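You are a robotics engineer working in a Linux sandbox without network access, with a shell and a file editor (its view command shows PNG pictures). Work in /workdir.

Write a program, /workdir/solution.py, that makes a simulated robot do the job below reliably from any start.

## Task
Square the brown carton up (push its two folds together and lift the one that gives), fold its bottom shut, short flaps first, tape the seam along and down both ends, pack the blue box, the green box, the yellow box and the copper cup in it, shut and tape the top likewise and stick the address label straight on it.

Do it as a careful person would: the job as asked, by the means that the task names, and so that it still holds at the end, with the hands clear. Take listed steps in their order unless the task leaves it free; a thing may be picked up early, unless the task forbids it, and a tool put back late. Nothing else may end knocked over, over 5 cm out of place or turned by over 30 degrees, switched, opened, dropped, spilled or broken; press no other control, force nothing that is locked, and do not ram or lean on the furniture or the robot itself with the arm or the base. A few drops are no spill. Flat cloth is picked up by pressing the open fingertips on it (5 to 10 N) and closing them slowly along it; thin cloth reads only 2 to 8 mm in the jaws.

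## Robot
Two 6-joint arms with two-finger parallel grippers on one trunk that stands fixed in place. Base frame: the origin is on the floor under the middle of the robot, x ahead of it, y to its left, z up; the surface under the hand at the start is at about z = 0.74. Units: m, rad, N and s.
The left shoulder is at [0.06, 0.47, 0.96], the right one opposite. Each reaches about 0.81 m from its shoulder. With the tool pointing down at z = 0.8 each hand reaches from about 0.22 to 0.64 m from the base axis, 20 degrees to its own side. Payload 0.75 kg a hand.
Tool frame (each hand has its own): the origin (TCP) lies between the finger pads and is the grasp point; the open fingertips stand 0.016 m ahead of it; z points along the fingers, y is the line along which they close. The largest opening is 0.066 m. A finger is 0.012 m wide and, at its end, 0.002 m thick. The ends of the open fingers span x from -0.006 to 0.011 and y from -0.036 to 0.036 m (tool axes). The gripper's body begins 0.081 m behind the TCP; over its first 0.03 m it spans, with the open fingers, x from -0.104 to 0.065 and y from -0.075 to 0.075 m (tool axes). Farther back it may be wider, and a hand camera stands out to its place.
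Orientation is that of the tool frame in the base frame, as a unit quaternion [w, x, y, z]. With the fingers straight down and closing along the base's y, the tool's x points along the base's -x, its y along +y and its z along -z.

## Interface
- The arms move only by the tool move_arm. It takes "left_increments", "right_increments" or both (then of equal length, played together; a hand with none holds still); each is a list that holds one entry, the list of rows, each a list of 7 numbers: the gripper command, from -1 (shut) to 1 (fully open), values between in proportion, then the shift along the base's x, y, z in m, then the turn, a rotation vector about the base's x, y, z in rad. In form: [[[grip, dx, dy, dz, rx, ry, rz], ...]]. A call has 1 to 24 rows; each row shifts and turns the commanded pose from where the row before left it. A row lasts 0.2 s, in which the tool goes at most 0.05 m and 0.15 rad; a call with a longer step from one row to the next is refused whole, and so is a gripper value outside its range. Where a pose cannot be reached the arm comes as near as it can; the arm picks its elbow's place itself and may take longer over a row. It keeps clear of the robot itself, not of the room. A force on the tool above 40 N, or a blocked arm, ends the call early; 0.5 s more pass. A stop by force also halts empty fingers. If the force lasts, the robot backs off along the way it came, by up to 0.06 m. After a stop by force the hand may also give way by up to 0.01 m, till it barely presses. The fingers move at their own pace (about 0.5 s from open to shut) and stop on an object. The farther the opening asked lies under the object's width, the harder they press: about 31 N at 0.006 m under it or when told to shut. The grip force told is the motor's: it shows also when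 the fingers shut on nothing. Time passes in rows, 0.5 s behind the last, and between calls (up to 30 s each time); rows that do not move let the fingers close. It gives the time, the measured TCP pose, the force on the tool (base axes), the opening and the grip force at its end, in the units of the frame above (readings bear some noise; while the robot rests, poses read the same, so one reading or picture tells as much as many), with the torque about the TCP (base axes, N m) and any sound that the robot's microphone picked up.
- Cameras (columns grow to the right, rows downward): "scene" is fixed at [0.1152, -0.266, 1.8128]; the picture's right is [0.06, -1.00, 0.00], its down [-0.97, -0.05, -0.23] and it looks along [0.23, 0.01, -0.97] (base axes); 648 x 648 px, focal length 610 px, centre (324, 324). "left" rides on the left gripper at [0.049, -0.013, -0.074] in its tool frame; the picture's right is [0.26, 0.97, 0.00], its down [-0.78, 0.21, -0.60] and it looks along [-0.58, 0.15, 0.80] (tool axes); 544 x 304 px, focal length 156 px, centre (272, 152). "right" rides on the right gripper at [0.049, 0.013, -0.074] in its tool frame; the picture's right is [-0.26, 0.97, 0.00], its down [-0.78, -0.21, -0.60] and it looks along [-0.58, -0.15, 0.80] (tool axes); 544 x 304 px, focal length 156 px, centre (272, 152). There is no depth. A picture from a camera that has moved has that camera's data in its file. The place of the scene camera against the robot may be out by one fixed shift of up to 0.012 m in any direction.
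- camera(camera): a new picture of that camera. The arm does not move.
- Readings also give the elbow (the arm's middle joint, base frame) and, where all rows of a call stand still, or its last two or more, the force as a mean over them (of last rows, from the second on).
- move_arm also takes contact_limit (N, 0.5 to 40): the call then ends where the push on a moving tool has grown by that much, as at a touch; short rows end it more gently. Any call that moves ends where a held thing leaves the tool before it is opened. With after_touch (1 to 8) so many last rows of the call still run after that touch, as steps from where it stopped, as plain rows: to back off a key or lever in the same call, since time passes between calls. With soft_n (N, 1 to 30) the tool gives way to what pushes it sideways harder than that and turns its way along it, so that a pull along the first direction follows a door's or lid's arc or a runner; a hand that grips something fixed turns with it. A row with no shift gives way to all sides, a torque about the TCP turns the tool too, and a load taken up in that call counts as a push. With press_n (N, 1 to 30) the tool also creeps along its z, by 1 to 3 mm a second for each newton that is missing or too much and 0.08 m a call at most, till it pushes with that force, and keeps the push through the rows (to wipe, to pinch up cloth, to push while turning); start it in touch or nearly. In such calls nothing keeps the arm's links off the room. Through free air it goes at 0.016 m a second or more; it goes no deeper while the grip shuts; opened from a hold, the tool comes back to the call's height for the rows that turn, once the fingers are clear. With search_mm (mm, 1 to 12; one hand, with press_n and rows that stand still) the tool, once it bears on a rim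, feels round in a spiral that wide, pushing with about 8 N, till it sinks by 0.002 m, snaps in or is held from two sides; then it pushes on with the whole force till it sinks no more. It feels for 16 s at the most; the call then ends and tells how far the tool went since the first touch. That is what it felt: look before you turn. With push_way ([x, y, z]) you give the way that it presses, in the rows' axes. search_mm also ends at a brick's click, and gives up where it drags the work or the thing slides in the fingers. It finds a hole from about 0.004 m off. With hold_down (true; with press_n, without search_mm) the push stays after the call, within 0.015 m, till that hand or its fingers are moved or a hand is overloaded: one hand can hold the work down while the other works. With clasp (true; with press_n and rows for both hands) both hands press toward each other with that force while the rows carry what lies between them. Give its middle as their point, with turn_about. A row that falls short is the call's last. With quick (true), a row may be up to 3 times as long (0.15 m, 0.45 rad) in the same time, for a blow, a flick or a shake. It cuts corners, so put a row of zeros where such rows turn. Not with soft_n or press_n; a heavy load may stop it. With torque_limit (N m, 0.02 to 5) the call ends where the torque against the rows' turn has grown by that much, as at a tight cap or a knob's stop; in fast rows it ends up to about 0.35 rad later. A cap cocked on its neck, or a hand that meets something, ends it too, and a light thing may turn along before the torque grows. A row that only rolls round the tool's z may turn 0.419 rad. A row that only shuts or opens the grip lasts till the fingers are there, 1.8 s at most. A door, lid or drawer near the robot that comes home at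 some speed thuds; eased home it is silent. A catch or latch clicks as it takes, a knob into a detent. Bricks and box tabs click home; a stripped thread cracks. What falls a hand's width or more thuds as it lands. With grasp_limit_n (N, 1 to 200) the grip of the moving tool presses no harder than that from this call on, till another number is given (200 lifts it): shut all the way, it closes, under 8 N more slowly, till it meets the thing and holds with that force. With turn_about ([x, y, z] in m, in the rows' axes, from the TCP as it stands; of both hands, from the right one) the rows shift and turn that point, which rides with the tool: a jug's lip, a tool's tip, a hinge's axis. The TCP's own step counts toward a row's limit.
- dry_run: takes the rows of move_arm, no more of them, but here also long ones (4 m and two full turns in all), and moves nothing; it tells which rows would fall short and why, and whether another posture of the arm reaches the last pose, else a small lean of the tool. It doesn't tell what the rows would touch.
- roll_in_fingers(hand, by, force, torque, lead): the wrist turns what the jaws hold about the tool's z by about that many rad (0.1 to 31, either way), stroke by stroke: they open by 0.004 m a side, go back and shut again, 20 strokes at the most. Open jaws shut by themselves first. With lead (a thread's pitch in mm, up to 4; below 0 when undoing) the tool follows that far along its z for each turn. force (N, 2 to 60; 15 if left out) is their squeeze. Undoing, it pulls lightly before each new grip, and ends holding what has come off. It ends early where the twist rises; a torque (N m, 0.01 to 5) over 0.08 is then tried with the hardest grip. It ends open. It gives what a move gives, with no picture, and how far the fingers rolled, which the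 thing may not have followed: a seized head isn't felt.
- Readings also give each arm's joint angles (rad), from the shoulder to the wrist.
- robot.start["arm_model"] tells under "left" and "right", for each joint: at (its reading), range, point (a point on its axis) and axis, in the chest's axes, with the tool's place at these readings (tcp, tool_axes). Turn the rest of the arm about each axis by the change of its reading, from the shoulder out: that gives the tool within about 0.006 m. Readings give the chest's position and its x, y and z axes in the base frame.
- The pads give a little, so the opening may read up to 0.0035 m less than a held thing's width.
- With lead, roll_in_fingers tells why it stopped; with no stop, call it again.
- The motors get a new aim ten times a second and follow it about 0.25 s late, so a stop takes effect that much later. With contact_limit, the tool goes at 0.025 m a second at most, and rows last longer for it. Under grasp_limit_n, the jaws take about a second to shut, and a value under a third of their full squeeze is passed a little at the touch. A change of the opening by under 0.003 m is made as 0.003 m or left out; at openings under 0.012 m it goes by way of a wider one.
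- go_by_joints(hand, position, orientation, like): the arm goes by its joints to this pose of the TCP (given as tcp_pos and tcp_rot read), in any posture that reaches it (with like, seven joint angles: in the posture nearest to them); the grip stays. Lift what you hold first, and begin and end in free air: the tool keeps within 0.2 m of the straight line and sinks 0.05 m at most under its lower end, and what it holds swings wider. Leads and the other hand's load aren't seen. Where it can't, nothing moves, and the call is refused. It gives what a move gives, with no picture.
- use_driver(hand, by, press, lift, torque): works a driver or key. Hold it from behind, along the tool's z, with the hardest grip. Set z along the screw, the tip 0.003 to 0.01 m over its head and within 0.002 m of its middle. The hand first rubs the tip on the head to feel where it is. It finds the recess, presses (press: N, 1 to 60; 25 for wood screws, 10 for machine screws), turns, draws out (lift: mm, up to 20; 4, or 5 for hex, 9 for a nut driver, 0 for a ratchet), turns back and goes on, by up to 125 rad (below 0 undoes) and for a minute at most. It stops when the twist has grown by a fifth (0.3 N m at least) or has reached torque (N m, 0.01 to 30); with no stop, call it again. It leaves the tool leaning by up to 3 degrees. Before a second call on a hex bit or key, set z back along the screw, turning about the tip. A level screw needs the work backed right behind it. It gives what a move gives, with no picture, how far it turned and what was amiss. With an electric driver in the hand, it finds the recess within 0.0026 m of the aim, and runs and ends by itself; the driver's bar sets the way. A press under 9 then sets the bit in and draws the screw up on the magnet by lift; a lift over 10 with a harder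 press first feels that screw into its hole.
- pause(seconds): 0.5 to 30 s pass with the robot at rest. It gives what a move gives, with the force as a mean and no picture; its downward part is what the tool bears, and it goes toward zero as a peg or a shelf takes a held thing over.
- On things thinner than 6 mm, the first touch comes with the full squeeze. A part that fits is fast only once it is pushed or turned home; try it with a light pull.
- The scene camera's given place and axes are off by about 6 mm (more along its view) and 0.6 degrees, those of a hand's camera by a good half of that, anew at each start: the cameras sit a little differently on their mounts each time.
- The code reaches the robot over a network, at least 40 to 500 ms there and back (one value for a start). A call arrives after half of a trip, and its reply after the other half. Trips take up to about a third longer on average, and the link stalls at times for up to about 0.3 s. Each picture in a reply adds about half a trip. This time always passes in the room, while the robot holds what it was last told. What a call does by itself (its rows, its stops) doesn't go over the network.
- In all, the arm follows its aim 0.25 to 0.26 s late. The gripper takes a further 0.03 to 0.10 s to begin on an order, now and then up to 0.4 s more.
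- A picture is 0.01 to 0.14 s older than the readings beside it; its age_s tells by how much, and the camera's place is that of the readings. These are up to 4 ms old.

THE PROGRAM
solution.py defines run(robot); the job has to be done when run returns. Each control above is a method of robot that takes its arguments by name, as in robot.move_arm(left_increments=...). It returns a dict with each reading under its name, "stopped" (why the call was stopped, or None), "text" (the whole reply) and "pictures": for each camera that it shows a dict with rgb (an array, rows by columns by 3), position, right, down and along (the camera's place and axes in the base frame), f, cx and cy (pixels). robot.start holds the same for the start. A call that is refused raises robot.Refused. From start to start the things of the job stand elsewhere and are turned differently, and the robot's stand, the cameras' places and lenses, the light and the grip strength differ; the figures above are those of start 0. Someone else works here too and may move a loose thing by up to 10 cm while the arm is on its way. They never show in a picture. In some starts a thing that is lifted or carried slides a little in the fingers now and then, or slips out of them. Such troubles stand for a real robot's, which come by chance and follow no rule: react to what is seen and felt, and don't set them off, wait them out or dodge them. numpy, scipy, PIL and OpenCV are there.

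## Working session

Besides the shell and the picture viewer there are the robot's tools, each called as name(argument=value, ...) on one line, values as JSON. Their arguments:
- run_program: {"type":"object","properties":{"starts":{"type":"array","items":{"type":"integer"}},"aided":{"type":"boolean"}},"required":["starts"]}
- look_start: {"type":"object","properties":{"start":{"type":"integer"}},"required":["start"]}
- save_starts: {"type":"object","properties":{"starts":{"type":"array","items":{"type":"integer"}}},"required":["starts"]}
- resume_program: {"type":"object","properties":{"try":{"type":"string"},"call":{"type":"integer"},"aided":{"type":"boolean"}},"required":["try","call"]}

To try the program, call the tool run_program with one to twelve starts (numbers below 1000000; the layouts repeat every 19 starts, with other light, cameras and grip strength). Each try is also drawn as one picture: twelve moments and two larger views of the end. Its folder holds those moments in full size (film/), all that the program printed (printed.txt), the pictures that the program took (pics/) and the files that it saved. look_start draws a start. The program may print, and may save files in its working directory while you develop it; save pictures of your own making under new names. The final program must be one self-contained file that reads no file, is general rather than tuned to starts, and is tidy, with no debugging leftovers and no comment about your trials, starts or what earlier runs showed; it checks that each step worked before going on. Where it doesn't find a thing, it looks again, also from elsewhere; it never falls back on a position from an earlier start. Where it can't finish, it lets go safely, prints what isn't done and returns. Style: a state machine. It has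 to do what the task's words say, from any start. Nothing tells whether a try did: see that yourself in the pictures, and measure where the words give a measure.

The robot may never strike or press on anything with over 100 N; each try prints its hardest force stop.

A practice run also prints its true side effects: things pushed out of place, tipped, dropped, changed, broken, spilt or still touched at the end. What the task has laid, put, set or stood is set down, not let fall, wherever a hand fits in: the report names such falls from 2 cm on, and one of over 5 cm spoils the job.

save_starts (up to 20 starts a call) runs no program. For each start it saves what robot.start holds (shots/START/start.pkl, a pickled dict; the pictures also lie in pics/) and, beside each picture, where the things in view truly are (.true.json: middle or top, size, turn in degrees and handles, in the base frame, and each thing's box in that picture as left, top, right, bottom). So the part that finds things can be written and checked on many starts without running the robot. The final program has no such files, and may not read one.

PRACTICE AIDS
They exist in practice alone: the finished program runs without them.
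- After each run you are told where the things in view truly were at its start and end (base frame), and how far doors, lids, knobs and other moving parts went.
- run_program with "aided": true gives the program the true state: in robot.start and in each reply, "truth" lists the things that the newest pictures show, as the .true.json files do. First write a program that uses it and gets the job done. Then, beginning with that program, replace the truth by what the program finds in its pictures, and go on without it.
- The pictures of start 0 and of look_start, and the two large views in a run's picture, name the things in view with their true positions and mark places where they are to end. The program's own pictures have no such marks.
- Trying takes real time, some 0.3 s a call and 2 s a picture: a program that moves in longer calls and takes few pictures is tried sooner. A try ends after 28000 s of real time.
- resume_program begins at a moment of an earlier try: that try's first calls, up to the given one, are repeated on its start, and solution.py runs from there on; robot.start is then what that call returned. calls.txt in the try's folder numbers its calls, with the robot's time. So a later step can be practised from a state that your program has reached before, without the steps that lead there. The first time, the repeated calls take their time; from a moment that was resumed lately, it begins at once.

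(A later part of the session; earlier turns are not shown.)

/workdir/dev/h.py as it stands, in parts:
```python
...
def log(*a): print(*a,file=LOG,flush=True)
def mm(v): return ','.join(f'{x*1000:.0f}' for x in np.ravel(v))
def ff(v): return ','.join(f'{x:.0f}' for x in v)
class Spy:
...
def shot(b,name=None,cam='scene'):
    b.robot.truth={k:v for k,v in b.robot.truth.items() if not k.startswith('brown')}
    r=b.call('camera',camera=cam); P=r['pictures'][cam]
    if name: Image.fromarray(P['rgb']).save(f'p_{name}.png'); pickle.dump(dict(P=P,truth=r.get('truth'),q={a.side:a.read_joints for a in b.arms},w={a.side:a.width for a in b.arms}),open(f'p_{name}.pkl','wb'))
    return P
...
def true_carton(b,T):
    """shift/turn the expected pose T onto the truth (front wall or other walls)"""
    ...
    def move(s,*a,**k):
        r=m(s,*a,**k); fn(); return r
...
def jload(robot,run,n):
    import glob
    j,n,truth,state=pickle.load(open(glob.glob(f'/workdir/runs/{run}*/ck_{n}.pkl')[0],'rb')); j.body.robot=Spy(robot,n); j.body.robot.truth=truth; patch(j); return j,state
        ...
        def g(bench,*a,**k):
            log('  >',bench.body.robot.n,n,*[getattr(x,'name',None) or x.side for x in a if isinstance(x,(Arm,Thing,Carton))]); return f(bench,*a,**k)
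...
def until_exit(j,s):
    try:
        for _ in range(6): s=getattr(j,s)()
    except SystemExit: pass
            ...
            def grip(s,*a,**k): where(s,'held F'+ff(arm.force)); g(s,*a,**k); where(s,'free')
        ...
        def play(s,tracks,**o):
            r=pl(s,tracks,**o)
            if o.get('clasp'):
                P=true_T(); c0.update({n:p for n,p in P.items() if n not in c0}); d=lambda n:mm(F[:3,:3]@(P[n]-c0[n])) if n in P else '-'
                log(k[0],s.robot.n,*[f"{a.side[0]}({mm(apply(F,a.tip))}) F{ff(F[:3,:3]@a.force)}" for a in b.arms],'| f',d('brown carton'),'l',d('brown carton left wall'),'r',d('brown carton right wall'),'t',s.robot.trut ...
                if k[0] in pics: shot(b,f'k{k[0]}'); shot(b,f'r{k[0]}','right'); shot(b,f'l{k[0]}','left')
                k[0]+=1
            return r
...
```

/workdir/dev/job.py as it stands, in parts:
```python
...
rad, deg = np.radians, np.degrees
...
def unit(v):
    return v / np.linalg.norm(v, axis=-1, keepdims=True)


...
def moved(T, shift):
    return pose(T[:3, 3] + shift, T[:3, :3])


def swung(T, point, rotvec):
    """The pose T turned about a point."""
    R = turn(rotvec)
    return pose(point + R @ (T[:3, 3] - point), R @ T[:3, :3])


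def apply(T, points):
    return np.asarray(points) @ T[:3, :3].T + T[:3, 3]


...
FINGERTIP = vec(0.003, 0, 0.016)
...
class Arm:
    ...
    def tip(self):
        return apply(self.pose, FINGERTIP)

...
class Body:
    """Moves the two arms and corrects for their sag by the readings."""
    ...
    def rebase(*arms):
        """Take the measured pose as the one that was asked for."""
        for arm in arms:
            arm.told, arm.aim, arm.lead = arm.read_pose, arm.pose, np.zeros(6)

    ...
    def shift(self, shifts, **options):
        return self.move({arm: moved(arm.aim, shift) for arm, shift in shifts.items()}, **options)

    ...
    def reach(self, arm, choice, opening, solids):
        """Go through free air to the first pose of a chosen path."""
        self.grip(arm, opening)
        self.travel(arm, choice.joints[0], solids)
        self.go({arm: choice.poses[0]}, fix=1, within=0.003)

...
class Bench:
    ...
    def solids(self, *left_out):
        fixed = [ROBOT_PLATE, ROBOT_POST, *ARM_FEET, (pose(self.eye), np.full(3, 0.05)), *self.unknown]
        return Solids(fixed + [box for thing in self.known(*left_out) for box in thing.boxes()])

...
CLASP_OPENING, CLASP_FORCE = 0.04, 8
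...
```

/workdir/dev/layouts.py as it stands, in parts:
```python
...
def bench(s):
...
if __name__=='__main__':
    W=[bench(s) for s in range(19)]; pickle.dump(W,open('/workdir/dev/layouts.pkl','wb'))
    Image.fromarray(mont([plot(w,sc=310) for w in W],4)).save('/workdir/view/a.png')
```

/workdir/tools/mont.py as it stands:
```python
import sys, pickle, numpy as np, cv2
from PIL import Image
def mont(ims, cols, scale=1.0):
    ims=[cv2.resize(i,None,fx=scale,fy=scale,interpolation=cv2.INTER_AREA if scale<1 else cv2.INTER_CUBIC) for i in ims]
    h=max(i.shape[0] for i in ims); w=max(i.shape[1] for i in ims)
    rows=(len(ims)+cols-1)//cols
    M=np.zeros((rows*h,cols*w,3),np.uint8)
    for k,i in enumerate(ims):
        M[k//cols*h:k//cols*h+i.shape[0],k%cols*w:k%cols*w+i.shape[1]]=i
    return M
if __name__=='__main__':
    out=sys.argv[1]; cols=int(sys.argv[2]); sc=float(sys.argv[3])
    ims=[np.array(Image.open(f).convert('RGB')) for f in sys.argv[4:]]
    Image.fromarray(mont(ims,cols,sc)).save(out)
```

resume_program(try="145_start82", call=698, aided=true)

```text
start 82: the program ran to its end; ended at 1305 s after 104 calls; force stops 0; side effects: none; picture: runs/153_start82/film.png
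truly, at the start (base frame, m): blue box middle [0.508, 0.161, 0.756], turned -2.0 degrees; brown carton inside top [0.359, -0.08, 0.818], turned -85.0 degrees; green box middle [0.279, 0.096, 0.754], turned -139.0 degrees; yellow box middle [0.394, 0.172, 0.752], turned 152.0 degrees; copper cup middle [0.222, 0.193, 0.761], turned -90.0 degrees; address label middle [0.4, 0.306, 0.815], turned -93.0 degrees; brown carton back wall middle [0.416, -0.225, 0.751], turned to 178.0 degrees (shut 90.0, open 0.0); brown carton left wall middle [0.401, -0.041, 0.748], turned to 2.0 degrees (shut 90.0, open 0.0); brown carton front bottom flap middle [0.315, -0.084, 0.742], turned to 0.0 degrees (shut 90.0, open 0.0); brown carton back bottom flap middle [0.328, -0.233, 0.751], turned to 0.0 degrees (shut 90.0, open 0.0); brown carton left bottom flap middle [0.316, -0.048, 0.748], turned to 0.0 degrees (shut 90.0, open 0.0); brown carton front top flap middle [0.492, -0.069, 0.742], turned to 0.0 degrees (shut 90.0, open 0.0); brown carton back top flap middle [0.505, -0.218, 0.751], turned to 0.0 degrees (shut 90.0, open 0.0); brown carton left top flap middle [0.486, -0.034, 0.748], turned to 0.0 degrees (shut 90.0, open 0.0); label feeder middle [0.426, 0.305, 0.777], turned -93.0 degrees; red tape gun middle [0.375, -0.423, 0.769], turned 1.0 degrees
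truly, at the end (base frame, m): brown carton middle [0.305, -0.247, 0.866], turned -34.0 degrees; blue box middle [0.508, 0.161, 0.756], turned -2.0 degrees; brown carton inside top [0.347, -0.183, 0.911], turned -34.0 degrees; green box middle [0.558, 0.277, 0.754], turned -180.0 degrees; yellow box middle [0.293, 0.278, 0.752], turned -1.0 degrees; copper cup middle [0.222, 0.193, 0.761], turned -90.0 degrees; address label middle [0.4, 0.306, 0.815], turned -93.0 degrees; brown carton left wall middle [0.257, -0.123, 0.866], turned to 87.4 degrees (shut 90.0, open 0.0); brown carton right top flap middle [0.443, -0.247, 0.782], turned to -0.0 degrees (shut 90.0, open 0.0); brown carton right wall middle [0.443, -0.247, 0.866], turned to 87.4 degrees (shut 90.0, open 0.0); brown carton left top flap middle [0.257, -0.123, 0.782], turned to 0.0 degrees (shut 90.0, open 0.0); brown carton left bottom flap middle [0.288, -0.146, 0.913], turned to 89.7 degrees (shut 90.0, open 0.0); brown carton right bottom flap middle [0.412, -0.225, 0.913], turned to 89.7 degrees (shut 90.0, open 0.0); brown carton front bottom flap middle [0.326, -0.215, 0.917], turned to 89.9 degrees (shut 90.0, open 0.0); brown carton back wall middle [0.395, -0.123, 0.866], turned to 92.6 degrees (shut 90.0, open 0.0); brown carton back bottom flap middle [0.374, -0.155, 0.917], turned to 89.7 degrees (shut 90.0, open 0.0)
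truly, parts that move: brown carton back wall turns from 90 (shut) to 0 (open) degrees: 178 at the start, 92.5 to 178 on the way, 92.6 at the end; brown carton left wall turns from 90 (shut) to 0 (open) degrees: 2 at the start, 2 to 87.5 on the way, 87.4 at the end; brown carton front bottom flap turns from 90 (shut) to 0 (open) degrees: 0 at the start, 0 to 90.2 on the way, 89.9 at the end; brown carton back bottom flap turns from 90 (shut) to 0 (open) degrees: 0 at the start, 0 to 90.3 on the way, 89.7 at the end; brown carton left bottom flap turns from 90 (shut) to 0 (open) degrees: 0 at the start, 0 to 90 on the way, 89.7 at the end; brown carton front top flap turns from 90 (shut) to 0 (open) degrees: 0 at the start, -0.2 to 1.5 on the way, -0.2 at the end; brown carton back top flap turns from 90 (shut) to 0 (open) degrees: 0 at the start, 0 to 0 on the way, 0 at the end; brown carton left top flap turns from 90 (shut) to 0 (open) degrees: 0 at the start, 0 to 0 on the way, 0 at the end
```

```bash
cd /workdir && cut -c1-200 runs/153*/log.txt; python3 tools/mont.py view/a.png 2 1 runs/153*/p_r*.png; ls runs/153*/p_r*.png
```

```text
off tape 733 -2/-14:19,6 | 12/-9:29,8 | 16/0:3,0 | DROP
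right on tape, straight 757 0/33:9,0 | 7/34:9,0 | 16/42:13,0 | 18/50:17,0 | 4/33:9,0 | -5/27:6,0
off tape open 775 -3/-17:15,-1 | 12/-18:22,4 | 18/-5:4,0 | 25/3:2,0 | DROP
low centre 801 1/-30:29,-1 | 4/-31:36,4 | 8/-21:10,0 | 14/-16:10,0 | 3/-26:14,0 | -5/-39:16,0
runs/153_start82/p_rlowcentre.png
runs/153_start82/p_rofftape.png
runs/153_start82/p_rofftapeopen.png
runs/153_start82/p_rrightontapestraight.png
```

View /workdir/view/a.png

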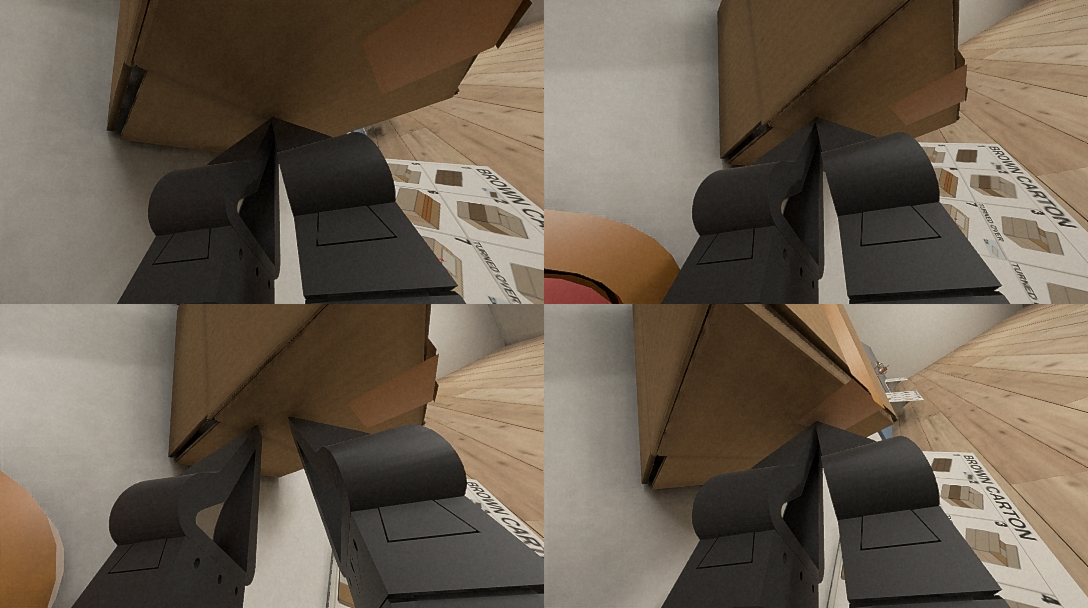

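```bash
cd /workdir && cat > solution.py <<'E'
import sys; sys.path.insert(0,'/workdir/dev')
from h import *
def run(robot):
    j,s=jload(robot,'145_start82',698); b=j.body; cl=Body.clasp; lead=J.clasp_and_lead
    def rep():
        T=b.robot.truth; c=T['brown carton']; z=lambda n:'%.0f'%(T[n]['centre'][2]*1e3-866)
        return '%s/%s:%s/%s,%d Fz%s'%(mm([b.left.tip[2]-.866]),mm([b.right.tip[2]-.866]),z('brown carton left wall'),z('brown carton right wall'),c['tilt']-90,ff([a.force[2] for a in b.arms]))
    def led(bench,P,path):
        for arm, choice in P.items(): b.reach(arm, choice, CLASP_OPENING, bench.solids())
        shot(b); E=true_carton(b,path[0].copy()); tip=lambda T:apply(T,FINGERTIP)
        for skew,slant in ((0,0),(8,0),(16,0),(-16,0),(-26,0),(8,-15),(8,15),(0,-28)):
            shot(b); D=true_carton(b,path[0].copy())@np.linalg.inv(E); g={a:D@P[a].poses[1] for a in b.arms}; ax=unit((g[b.left]-g[b.right])[:3,3])
            T=g[b.right]; sg=np.sign(np.cross(ax,T[:3,2])@T[:3,1]); T=swung(T,tip(T),T[:3,1]*sg*rad(slant)); T=swung(T,tip(T),T[:3,0]*rad(skew))
            g[b.right]=moved(T,-ax*.01*abs(math.sin(rad(skew)))); b.grip(b.right,0.02)
            at=lambda gap,z=0:{a:moved(g[a],-a.sign*ax*gap+Z*z) for a in b.arms}; out=[]
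            b.move(at(.02),fix=1); b.move(at(.012),fix=2); b.move(at(.003),pace=.005,fix=1); b.play({arm: np.tile(arm.aim, (8, 1, 1)) for arm in b.arms}, press_n=8, clasp=True)
            try:
                for z in (.015,.03,0.003): cl(b,at(0,z),8,.005); out.append(rep())
            except Setback as e: out.append(str(e))
            log(skew,slant,b.robot.n,' | '.join(out[:2])); b.rebase(*b.arms); b.shift({a:-a.sign*ax*0.025 for a in b.arms},pace=0.005)
        raise SystemExit
    J.clasp_and_lead=led; until_exit(j,s)
E
```

```text
(no output)
```

resume_program(try="145_start82", call=698, aided=true)

```text
start 82: the program ran to its end; ended at 1428 s after 170 calls; force stops 0; side effects: spares carton right is still touched; spares carton left is still touched; picture: runs/154_start82/film.png
truly, at the start (base frame, m): blue box middle [0.508, 0.161, 0.756], turned -2.0 degrees; brown carton inside top [0.359, -0.08, 0.818], turned -85.0 degrees; green box middle [0.279, 0.096, 0.754], turned -139.0 degrees; yellow box middle [0.394, 0.172, 0.752], turned 152.0 degrees; copper cup middle [0.222, 0.193, 0.761], turned -90.0 degrees; address label middle [0.4, 0.306, 0.815], turned -93.0 degrees; brown carton back wall middle [0.416, -0.225, 0.751], turned to 178.0 degrees (shut 90.0, open 0.0); brown carton left wall middle [0.401, -0.041, 0.748], turned to 2.0 degrees (shut 90.0, open 0.0); brown carton front bottom flap middle [0.315, -0.084, 0.742], turned to 0.0 degrees (shut 90.0, open 0.0); brown carton back bottom flap middle [0.328, -0.233, 0.751], turned to 0.0 degrees (shut 90.0, open 0.0); brown carton left bottom flap middle [0.316, -0.048, 0.748], turned to 0.0 degrees (shut 90.0, open 0.0); brown carton front top flap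 middle [0.492, -0.069, 0.742], turned to 0.0 degrees (shut 90.0, open 0.0); brown carton back top flap middle [0.505, -0.218, 0.751], turned to 0.0 degrees (shut 90.0, open 0.0); brown carton left top flap middle [0.486, -0.034, 0.748], turned to 0.0 degrees (shut 90.0, open 0.0); label feeder middle [0.426, 0.305, 0.777], turned -93.0 degrees; red tape gun middle [0.375, -0.423, 0.769], turned 1.0 degrees
truly, at the end (base frame, m): brown carton middle [0.308, -0.23, 0.892], turned -35.0 degrees; blue box middle [0.508, 0.161, 0.756], turned -2.0 degrees; brown carton inside top [0.352, -0.167, 0.937], turned -35.0 degrees; green box middle [0.558, 0.277, 0.754], turned -180.0 degrees; yellow box middle [0.293, 0.278, 0.752], turned -1.0 degrees; copper cup middle [0.222, 0.193, 0.761], turned -90.0 degrees; address label middle [0.4, 0.306, 0.815], turned -93.0 degrees; brown carton right wall middle [0.447, -0.233, 0.893], turned to 87.4 degrees (shut 90.0, open 0.0); brown carton left wall middle [0.263, -0.105, 0.891], turned to 87.4 degrees (shut 90.0, open 0.0); brown carton left bottom flap middle [0.293, -0.128, 0.938], turned to 89.7 degrees (shut 90.0, open 0.0); brown carton right top flap middle [0.447, -0.233, 0.808], turned to -0.0 degrees (shut 90.0, open 0.0); brown carton right bottom flap middle [0.416, -0.21, 0.94], turned to 89.7 degrees (shut 90.0, open 0.0); brown carton left top flap middle [0.264, -0.106, 0.806], turned to 0.0 degrees (shut 90.0, open 0.0); brown carton front bottom flap middle [0.33, -0.199, 0.943], turned to 89.7 degrees (shut 90.0, open 0.0); brown carton back bottom flap middle [0.379, -0.139, 0.944], turned to 89.2 degrees (shut 90.0, open 0.0); brown carton front top flap middle [0.31, -0.23, 0.803], turned to 1.2 degrees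 (shut 90.0, open 0.0)
truly, parts that move: brown carton back wall turns from 90 (shut) to 0 (open) degrees: 178 at the start, 92.5 to 178 on the way, 92.6 at the end; brown carton left wall turns from 90 (shut) to 0 (open) degrees: 2 at the start, 2 to 87.5 on the way, 87.4 at the end; brown carton front bottom flap turns from 90 (shut) to 0 (open) degrees: 0 at the start, 0 to 90.2 on the way, 89.7 at the end; brown carton back bottom flap turns from 90 (shut) to 0 (open) degrees: 0 at the start, 0 to 90.3 on the way, 89.2 at the end; brown carton left bottom flap turns from 90 (shut) to 0 (open) degrees: 0 at the start, 0 to 90 on the way, 89.7 at the end; brown carton front top flap turns from 90 (shut) to 0 (open) degrees: 0 at the start, 0 to 1.2 on the way, 1.2 at the end; brown carton back top flap turns from 90 (shut) to 0 (open) degrees: 0 at the start, 0 to 0 on the way, 0 at the end; brown carton left top flap turns from 90 (shut) to 0 (open) degrees: 0 at the start, 0 to 0 on the way, 0 at the end
```

```bash
cd /workdir && cut -c1-200 runs/154*/log.txt
```

```text
0 0 734 11/14:13/15,2 Fz-5,2 | 24/26:25/28,3 Fz-7,-6
8 0 754 12/11:0/8,0 Fz-6,2 | 24/26:0/6,0 Fz-7,-4
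16 0 778 13/13:0/6,0 Fz-2,2 | 18/27:0/16,0 Fz-7,-4
-16 0 797 12/15:15/13,11 Fz-5,-0 | 22/27:19/19,20 Fz-6,-7
-26 0 817 12/15:13/12,10 Fz-3,1 | 25/25:21/17,16 Fz-6,-7
8 -15 837 11/13:0/16,1 Fz-6,3 | 20/23:6/25,2 Fz-9,-4
8 15 856 12/15:0/12,0 Fz-6,3 | 23/24:0/7,0 Fz-7,-5
  ! 860 move_arm  ['right hand out of reach, approached as far as the arm can: row 8 (row 8: joint 5 at its end (1 is at the shoulder); short by 0.002 m and 0.052 rad)']
  ! 861 move_arm  ['right hand out of reach, approached as far as the arm can: row 1 (row 1: joint 5 at its end (1 is at the shoulder); short by 0.005 m and 0.017 rad)']
  ! 863 move_arm  ['right hand out of reach, approached as far as the arm can: row 1 (row 1: joint 5 at its end (1 is at the shoulder); short by 0.006 m and 0.0 rad)']
  ! 867 move_arm  ['right hand out of reach, approached as far as the arm can: row 5 (row 5: joint 5 at its end (1 is at the shoulder); short by 0.0 m and 0.0 rad)']
0 -28 867 a move was stopped
  ! 868 move_arm  ['right hand out of reach, approached as far as the arm can: row 1 (row 1: joint 5 at its end (1 is at the shoulder); short by 0.007 m and 0.0 rad)']
```

```bash
cd /workdir && python3 - <<'E'
s=open('solution.py').read()
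i=s.index("        for skew,slant in"); k=s.index("        raise SystemExit")
s=s[:i]+'''        for skew,lskew,more in ((8,0,.008),(8,8,0),(8,-8,0),(0,8,0),(0,-8,0)):
            shot(b); D=true_carton(b,path[0].copy())@np.linalg.inv(E); g={a:D@P[a].poses[1] for a in b.arms}; ax=unit((g[b.left]-g[b.right])[:3,3])
            for a,sk in ((b.right,skew),(b.left,lskew)):
                T=g[a]; g[a]=moved(swung(T,tip(T),T[:3,0]*rad(sk)),-a.sign*ax*.01*abs(math.sin(rad(sk)))); b.grip(a,0.02)
            at=lambda gap,z=0:{a:moved(g[a],-a.sign*ax*gap+Z*z) for a in b.arms}; out=[]
            b.move(at(.02),fix=1); b.move(at(.012),fix=2); b.move(at(.003),pace=.005,fix=1); b.play({arm: np.tile(arm.aim, (8, 1, 1)) for arm in b.arms}, press_n=8, clasp=True)
            try:
                if more:
                    b.rebase(*b.arms); b.shift({a:a.sign*ax*more for a in b.arms},pace=.003)
                for z in (.015,.03,0.003):
                    if more: b.move({a:moved(a.aim,Z*(g[a][2,3]+z-a.aim[2,3])) for a in b.arms},pace=.003,fix=2,loose=ax)
                    else: cl(b,at(0,z),8,.005)
                    out.append(rep()+' N'+ff([-a.force@ax*a.sign for a in b.arms]))
                    if z==.03: shot(b,f'l{skew}_{lskew}','left'); q=' '.join(ff(deg(a.read_joints)) for a in b.arms)
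            except Setback as e: out.append(str(e))
            log(skew,lskew,more,b.robot.n,' | '.join(out[:2]),q); b.rebase(*b.arms); b.shift({a:-a.sign*ax*0.03 for a in b.arms},pace=0.005)
'''+s[k:]
open('solution.py','w').write(s)
E
```

```text
(no output)
```

resume_program(try="145_start82", call=698, aided=true)

```text
start 82: the program ran to its end; ended at 1366 s after 137 calls; force stops 0; side effects: none; picture: runs/155_start82/film.png
truly, at the start (base frame, m): blue box middle [0.508, 0.161, 0.756], turned -2.0 degrees; brown carton inside top [0.359, -0.08, 0.818], turned -85.0 degrees; green box middle [0.279, 0.096, 0.754], turned -139.0 degrees; yellow box middle [0.394, 0.172, 0.752], turned 152.0 degrees; copper cup middle [0.222, 0.193, 0.761], turned -90.0 degrees; address label middle [0.4, 0.306, 0.815], turned -93.0 degrees; brown carton back wall middle [0.416, -0.225, 0.751], turned to 178.0 degrees (shut 90.0, open 0.0); brown carton left wall middle [0.401, -0.041, 0.748], turned to 2.0 degrees (shut 90.0, open 0.0); brown carton front bottom flap middle [0.315, -0.084, 0.742], turned to 0.0 degrees (shut 90.0, open 0.0); brown carton back bottom flap middle [0.328, -0.233, 0.751], turned to 0.0 degrees (shut 90.0, open 0.0); brown carton left bottom flap middle [0.316, -0.048, 0.748], turned to 0.0 degrees (shut 90.0, open 0.0); brown carton front top flap middle [0.492, -0.069, 0.742], turned to 0.0 degrees (shut 90.0, open 0.0); brown carton back top flap middle [0.505, -0.218, 0.751], turned to 0.0 degrees (shut 90.0, open 0.0); brown carton left top flap middle [0.486, -0.034, 0.748], turned to 0.0 degrees (shut 90.0, open 0.0); label feeder middle [0.426, 0.305, 0.777], turned -93.0 degrees; red tape gun middle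 [0.375, -0.423, 0.769], turned 1.0 degrees
truly, at the end (base frame, m): brown carton middle [0.304, -0.267, 0.866], turned -29.0 degrees; blue box middle [0.508, 0.161, 0.756], turned -2.0 degrees; brown carton inside top [0.342, -0.2, 0.911], turned -29.0 degrees; green box middle [0.558, 0.277, 0.754], turned -180.0 degrees; yellow box middle [0.293, 0.278, 0.752], turned -1.0 degrees; copper cup middle [0.222, 0.193, 0.761], turned -90.0 degrees; address label middle [0.4, 0.306, 0.815], turned -93.0 degrees; brown carton left wall middle [0.247, -0.147, 0.866], turned to 87.4 degrees (shut 90.0, open 0.0); brown carton right wall middle [0.442, -0.256, 0.866], turned to 87.4 degrees (shut 90.0, open 0.0); brown carton left top flap middle [0.247, -0.147, 0.782], turned to 0.0 degrees (shut 90.0, open 0.0); brown carton left bottom flap middle [0.279, -0.167, 0.913], turned to 89.7 degrees (shut 90.0, open 0.0); brown carton right bottom flap middle [0.41, -0.236, 0.913], turned to 89.7 degrees (shut 90.0, open 0.0); brown carton right top flap middle [0.442, -0.256, 0.782], turned to -0.0 degrees (shut 90.0, open 0.0); brown carton front bottom flap middle [0.323, -0.233, 0.917], turned to 89.9 degrees (shut 90.0, open 0.0); brown carton back bottom flap middle [0.366, -0.169, 0.918], turned to 89.4 degrees (shut 90.0, open 0.0); brown carton back wall middle [0.385, -0.136, 0.866], turned to 92.6 degrees (shut 90.0, open 0.0)
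truly, parts that move: brown carton back wall turns from 90 (shut) to 0 (open) degrees: 178 at the start, 92.5 to 178 on the way, 92.6 at the end; brown carton left wall turns from 90 (shut) to 0 (open) degrees: 2 at the start, 2 to 87.5 on the way, 87.4 at the end; brown carton front bottom flap turns from 90 (shut) to 0 (open) degrees: 0 at the start, 0 to 90.2 on the way, 89.9 at the end; brown carton back bottom flap turns from 90 (shut) to 0 (open) degrees: 0 at the start, 0 to 90.3 on the way, 89.4 at the end; brown carton left bottom flap turns from 90 (shut) to 0 (open) degrees: 0 at the start, 0 to 90 on the way, 89.7 at the end; brown carton front top flap turns from 90 (shut) to 0 (open) degrees: 0 at the start, 0 to 0.6 on the way, 0.6 at the end; brown carton back top flap turns from 90 (shut) to 0 (open) degrees: 0 at the start, 0 to 0 on the way, 0 at the end; brown carton left top flap turns from 90 (shut) to 0 (open) degrees: 0 at the start, 0 to 0 on the way, 0 at the end
```

```bash
cd /workdir && cut -c1-200 runs/155*/log.txt
```

```text
8 0 0.008 737 14/18:0/12,0 Fz-7,2 N5,10 | 25/28:0/6,0 Fz-5,-5 N15,17 82,35,91,84,-27,-51 -0,36,95,61,93,-18
8 8 0 767 14/12:17/20,17 Fz-0,1 N17,15 | 27/29:0/10,0 Fz-6,-2 N17,22 80,33,96,60,-23,-27 1,38,90,59,96,-17
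8 -8 0 789 8/13:0/9,0 Fz-5,3 N11,13 | 27/24:0/0,0 Fz-5,-5 N13,16 87,42,75,106,-43,-69 -1,37,93,57,98,-19
0 8 0 812 10/14:11/16,1 Fz-4,2 N13,17 | 24/29:23/32,1 Fz-5,-4 N19,25 85,39,85,83,-30,-45 -1,41,89,62,102,-21
0 -8 0 834 11/13:15/10,8 Fz-4,2 N12,10 | 26/25:28/22,10 Fz-5,-6 N12,17 89,46,68,110,-51,-71 -0,43,87,61,103,-20
```

```bash
cd /workdir && sed -n 1,75p src/20_arm.py && cat dev/v.py | head -60
```

```text
# ---------------------------------------------------------------- arms

SIDES = ("left", "right")
FINGERTIP = vec(0.003, 0, 0.016)
FULL_OPENING = 0.066
JOINT_LOW = vec(-3.054, -1.815, 0.035, -3.054, -1.8326, -3.054)
JOINT_HIGH = vec(3.054, 1.2217, 3.1067, 3.054, 2.199, 3.054)
ELBOW, FOREARM, HAND_LENGTH = vec(0.0596, 0, 0.3), 0.3, 0.2
UPPER_ARM, ELBOW_SET = math.hypot(ELBOW[0], ELBOW[2]), math.atan2(ELBOW[0], ELBOW[2])

# The hand as balls (x, y, z, radius) in the tool frame; a finger's y counts from its pad.
FINGER_BALLS = np.array([
    (0, .002, .013, .003), (.007, .002, .013, .003), (-.002, .005, 0, .005), (.009, .005, 0, .005),
    (-.008, .011, -.02, .008), (.012, .011, -.02, .008), (-.014, .017, -.045, .011), (.017, .017, -.045, .011),
    (-.009, .017, -.065, .011), (.009, .017, -.065, .011)])
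BODY_BALLS = np.array(
    [(x, y, -.086, .013) for x in (-.009, .009) for y in (-.064, -.042, -.02, 0, .02, .042, .064)]
    + [(.025, y, -.097, .006) for y in (-.07, -.035, .035, .07)]
    + [(-.1, y, -.111, .014) for y in (-.01, .01)] + [(-.079, y, -.122, .015) for y in (-.01, .01)]
    + [(-.012, 0, -.115, .026), (-.05, 0, -.124, .014), (0, 0, -.15, .033), (0, 0, -.19, .035)])
FINGER_COUNT = 2 * len(FINGER_BALLS)
NO_LOAD = np.zeros((0, 4))
CHANCE = np.random.default_rng(1)
Choice = namedtuple("Choice", "score index poses joints")


def best_of(choices):
    return max(filter(None, choices), key=lambda choice: choice.score, default=None)


def least_score(choices):
    return min(choice.score if choice else -np.inf for choice in choices)


def about(axis, angles):
    """Rotations about the y (1) or z (2) axis."""
    R = np.zeros(np.shape(angles) + (3, 3))
    i, j = (axis + 1) % 3, (axis + 2) % 3
    R[..., axis, axis] = 1
    R[..., i, i] = R[..., j, j] = np.cos(angles)
    R[..., j, i] = np.sin(angles)
    R[..., i, j] = -np.sin(angles)
    return R


class Arm:
    """Kinematics, shape and command state of one arm. Poses are true ones, unless they are called read or told."""

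    def __init__(self, side):
        self.side = side
        self.sign = 1 if side == "right" else -1
        self.base = self.read_base = pose((0.06, -0.47 * self.sign, 0.96))
        self.offsets = np.zeros(6)
        self.home = None
        self.opening = FULL_OPENING
        self.load, self.held = NO_LOAD, None
        self.read_joints = self.read_pose = self.told = self.aim = None
        self.lead = np.zeros(6)
        self.width = self.force = self.moment = None

    @property
    def shoulder(self):
        return self.base[:3, 3]

    def chain(self, q):
        """Tool pose and elbow for joint angles (..., 6)."""
        q = np.asarray(q)
        upper = self.base[:3, :3] @ about(2, self.sign * q[..., 0]) @ about(1, q[..., 1])
        fore = upper @ about(1, q[..., 2])
        elbow = self.shoulder + upper @ ELBOW
        T = np.zeros(q.shape[:-1] + (4, 4))
        T[..., :3, :3] = fore @ about(2, self.sign * q[..., 3]) @ about(1, q[..., 4]) @ about(2, self.sign * q[..., 5])
        T[..., :3, 3] = elbow + FOREARM * fore[..., 2] + HAND_LENGTH * T[..., :3, 2]
        T[..., 3, 3] = 1
        return T, elbow
from job import *
import pickle,time,sys
from PIL import Image
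sys.path.insert(0,'/workdir/tools'); from mont import mont
np.set_printoptions(precision=2,suppress=True,linewidth=200)
def mm(v): return ','.join(f'{x*1000:.1f}' for x in np.ravel(v))
def draw(view,things,scale=2,reach=3,others=()):
    im=cv2.resize((view.rgb*200).clip(0,255).astype(np.uint8),None,fx=scale,fy=scale,interpolation=cv2.INTER_CUBIC)
    for t in things:
        oth=[p for o in (*things,*others) if o is not t for p in o.parts()]
        for u in view.outline(t.parts(),oth)[2]: cv2.circle(im,tuple(np.int32((u+.5)*scale)),1,(255,0,255),-1)
        for u in view.edges(t.parts(),oth,reach).pixels: cv2.circle(im,tuple(np.int32((u+.5)*scale)),1,(0,255,0),-1)
    return im
def views_of(D):
    arms={s:Arm(s) for s in SIDES}; cams={'scene':Camera(),**{s:Camera(arms[s]) for s in SIDES}}; V=[]
    for d in D:
        for s,a in arms.items(): a.read_joints=d['q'][s]; a.read_pose=d['T'][s]; a.opening=d['w'][s]
        V.append(View(cams[d['cam']],d['P'],[ROBOT_PLATE]+[b for s,a in arms.items() if s!=d['cam'] for b in a.boxes()]))
    return arms,cams,V
def terr(t,Tt):
    n={'carton':'brown carton','tape gun':'red tape gun'}.get(t.name,t.name)
    if n not in Tt: return '-'
    off=90 if 'feeder' in n else 0
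    return f"{t.name[:4]}({mm(t.T[:2,3]-Tt[n]['centre'][:2])};{deg(wrap(bearing(t.T[:3,0])-rad(Tt[n]['yaw']+off),math.pi)):.1f})"
def true_things(Tt):
    c=Tt['brown carton']; P={n:vec(*t['centre']) for n,t in Tt.items() if 'centre' in t}
    y0=rad(c['yaw']); C=Carton(angle=FLAT); C.T=resting(*c["centre"][:2],y0,ON_FRONT)
    nm={'brown carton':C.wall(True,-1),'brown carton back wall':C.wall(True,1),'brown carton left wall':C.wall(False,-1),'brown carton right wall':C.wall(False,1)}
    for w,l,s in(('front',1,-1),('back',1,1),('left',0,-1),('right',0,1)):
        for e,en in((BOTTOM,'bottom'),(TOP,'top')): nm[f'brown carton {w} {en} flap']=C.flap(bool(l),e,s)@pose(Z*FLAP/2)
    A=np.array([(C.T@T)[:3,3] for n,T in nm.items() if n in P]); B=np.array([P[n] for n in nm if n in P])
    a,b=A-A.mean(0),B-B.mean(0); th=math.atan2(np.cross(a,b)[:,2].sum(),(a*b)[:,:2].sum())
    C.T=moved(swung(C.T,A.mean(0),Z*th),flat(B.mean(0)-A.mean(0))); C.res=apply(np.linalg.inv(C.T),B)-np.array([T[:3,3] for n,T in nm.items() if n in P])
    items=make_items()
    for i in items: i.T=i.at(*Tt[i.name]['centre'][:2],rad(Tt[i.name]['yaw']))
    F=Feeder(); t=Tt['label feeder']; F.T=F.at(*t['centre'][:2],rad(t['yaw']-90))
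    G=Gun(); t=Tt['red tape gun']; G.T=G.at(*t['centre'][:2],rad(t['yaw']))
    return C,items,F,G
def mm(v): return ','.join(f'{x*1000:.0f}' for x in np.ravel(v))
def why(arm,path,solids,opening=None,load=NO_LOAD,fl=False):
    q,sp=arm.inverse(np.array(path),fl); q=np.unwrap(q,axis=0); g=arm.clearance(q,solids,opening,load)
    print(' spare',mm(sp),'\n gap',mm(g)); [print(f' q{i+1}',','.join(f'{v:.0f}' for v in deg(q[:,i]))) for i in(3,4,5)]
def off(run,n):
    import glob,pickle
    return pickle.load(open(glob.glob(f'/workdir/runs/{run}*/ck_{n}.pkl')[0],'rb'))[0]
def vj(s,k): return pickle.load(open(f'/tmp/vj_{s}_{k}.pkl','rb'))
def desc(w): print(' '.join(f"{t.name[:4]}({mm(t.T[:2,3])};{deg(bearing(t.T[:3,0])):.0f})" for t in w.known()),'edge',mm([w.near_edge]))
def cd(c): return f"({mm(c.T[:2,3])};{deg(bearing(c.T[:3,0])):.0f};way{c.way[0]};a{deg(c.angle):.0f})"
def sb(run,n):
    import glob,pickle
    return pickle.load(open(glob.glob(f'/workdir/runs/{run}*/ck_sb{n}.pkl')[0],'rb'))
def ctruth(truth): return [(k[13:],mm(t['centre']),t.get('yaw'),t.get('tilt')) for k,t in truth.items() if k=='brown carton' or 'wall' in k]
```

```bash
cd /workdir
sed -n 100,175p src/20_arm.py; grep -n "def seen_near" -A12 src/50_bench.py
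```

```text
    def follow(self, poses, flipped):
        """Joint paths for pose paths (..., n, 4, 4), and how much room (rad) each keeps to the arm's limits."""
        q, spare = self.inverse(poses, flipped)
        q = np.unwrap(q, axis=-2)
        read = q - self.offsets
        room = np.minimum(np.minimum(read - JOINT_LOW, JOINT_HIGH - read).min(-1), np.abs(read[..., 4]) - 0.15)
        return q, np.minimum(room, np.minimum(spare - 0.012, 0.45 - spare) * 10).min(-1)

    @property
    def joints(self):
        return self.read_joints + self.offsets

    @property
    def parked(self):
        return np.abs(self.read_joints - self.home).max() < 0.2

    @property
    def flipped(self):
        return self.read_joints[4] < 0

    def true_pose(self, read_joints, read_pose):
        return self.forward(read_joints + self.offsets) @ np.linalg.inv(self.reading(read_joints)) @ read_pose

    @property
    def pose(self):
        return self.true_pose(self.read_joints, self.read_pose)

    @property
    def tip(self):
        return apply(self.pose, FINGERTIP)

    def as_read(self, poses):
        """The poses to tell the robot so that the tool truly gets to these."""
        q, _ = self.inverse(poses, self.flipped)
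        return self.reading(q - self.offsets) @ np.linalg.inv(self.forward(q)) @ poses

    def hand_balls(self, opening=None):
        half = (self.opening if opening is None else opening) / 2
        finger = FINGER_BALLS + vec(0, half, 0, 0)
        camera = [(.052, .013 * self.sign, -.082, .013), (.032, .008 * self.sign, -.085, .006)]
        return np.vstack([finger, finger * vec(1, -1, 1, 1), BODY_BALLS, camera])

    def balls(self, q, opening=None, load=NO_LOAD):
        """Centres (..., n, 3) and radii (n) of the balls that make up hand, load and links; the fingers come first."""
        T, elbow = self.chain(q)
        hand = np.vstack([self.hand_balls(opening), load])
        centres = hand[:, :3] @ np.swapaxes(T[..., :3, :3], -1, -2) + T[..., None, :3, 3]
        wrist = T[..., :3, 3] - HAND_LENGTH * T[..., :3, 2]
        links = [wrist + (elbow - wrist) * part for part in np.linspace(0.1, 1, 7)]
        links += [elbow + (self.shoulder - elbow) * part for part in (0.25, 0.5)]
        radii = np.concatenate([hand[:, 3], np.linspace(0.036, 0.055, 7), [0.06, 0.06]])
        return np.concatenate([centres, np.stack(links, -2)], -2), radii

    def clearance(self, q, solids, opening=None, load=NO_LOAD):
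        """Least distance between the arm at joint angles (..., 6) and the solids or the table; fingers may come closer."""
        centres, radii = self.balls(q, opening, load)
        height = centres[..., 2] - TABLE
        height[..., :FINGER_COUNT] += 0.012
        return (np.minimum(solids.distance(centres), height) - radii).min(-1)

    def boxes(self, q=None, load=None):
        """Boxes round the hand and its links, for the other arm to keep clear of."""
        T, elbow = self.chain(self.joints if q is None else q)
        wrist = T[:3, 3] - HAND_LENGTH * T[:3, 2]
        half = self.opening / 2
        parts = [(pose((.003, 0, -.003)), (.013, half + .012, .019)), (pose((0, 0, -.048)), (.027, half + .027, .027)),
                 (pose((.005, 0, -.086)), (.026, .075, .014)), (pose((.045, .013 * self.sign, -.082)), (.02, .012, .012)),
                 (pose((-.07, 0, -.117)), (.045, .022, .022)), (pose((0, 0, -.16)), (.033, .033, .06))]
        parts += [(pose(ball[:3]), 0.8 * ball[3] * np.ones(3)) for ball in (self.load if load is None else load)]
        links = [(pose((a + b) / 2, axes(b - a, x=Z + 0.01 * X)), (.04, .05, np.linalg.norm(b - a) / 2 + .02))
                 for a, b in ((wrist, elbow), (elbow, self.shoulder))]
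        return placed(T, parts) + links

    def rate(self, paths, solids, opening=None, ways=(False, True), load=NO_LOAD):
        """For pose paths (m, n, 4, 4): scores up to 1 by room in the joints and clearance, and the joint paths."""
163:    def seen_near(self, T):
164-        """The pose in which the carton is seen while it is being rolled through T."""
165-        carton = self.carton.as_if(T)
166-        adjust([self.look()], [carton], [pose_knob(carton, "T", T, (0.01, 0.02, 0.02, 0.3, 0.03, 0.1))], self.known(self.carton), (20, 12, 6, 3))
167-        return carton.T
168-
169-    def find_table(self, view):
170-        """The cells that belong to the table, and where its near edge is."""
171-        bright = cv2.morphologyEx(np.uint8(view.on_table(view.mask(WHITE)) > 0.5), cv2.MORPH_OPEN, np.ones((5, 5)))
172-        self.near_edge = GRID_X[np.argmax(bright[:, (GRID_Y > -0.4) & (GRID_Y < 0.3)].mean(1) > 0.2)]
173-        self.area = (GRID[..., 0] > self.near_edge - 0.02) & (GRID[..., 0] < 0.75) & (GRID[..., 1] < 0.45)
174-
175-    def find_spots(self, views):
```

```bash
cd /workdir && sed -n 175,200p src/20_arm.py
```

```text
        """For pose paths (m, n, 4, 4): scores up to 1 by room in the joints and clearance, and the joint paths."""
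        scores, joints = np.full(len(paths), -np.inf), np.zeros(paths.shape[:2] + (6,))
        turned = np.arccos(np.clip(((paths[:, 1:, :3, :3] * paths[:, :-1, :3, :3]).sum((2, 3)) - 1) / 2, -1, 1))
        for flipped in ways:
            q, room = self.follow(paths, flipped)
            smooth = (np.abs(np.diff(q, axis=1)).max(2) - turned).max(1, initial=0) < 0.6
            able = np.flatnonzero((room > 0.08) & smooth)
            gap = self.clearance(q[able], solids, opening, load).min(1)
            score = np.where(gap > 0.004, np.minimum(np.minimum(room[able] / 0.3, gap / 0.018), 1), -np.inf)
            better = score > scores[able]
            scores[able[better]], joints[able[better]] = score[better], q[able[better]]
        return scores, joints

    def choose(self, paths, costs, solids, opening=None, ways=(False, True), load=NO_LOAD):
        """The path with the best score less cost; None if none will do."""
        if not len(paths):
            return None
        paths = np.array(paths)
        scores, joints = self.rate(paths, solids, opening, ways, load)
        i = np.argmax(scores - costs)
        return Choice((scores - costs)[i], i, paths[i], joints[i]) if np.isfinite((scores - costs)[i]) else None

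    def hand_gap(self, poses, solids, opening=None):
        """Least distance between the solids and the hand, its fingers' ends left out, at poses (..., 4, 4)."""
        hand = self.hand_balls(opening)
        hand = hand[hand[:, 2] < -0.03]
```

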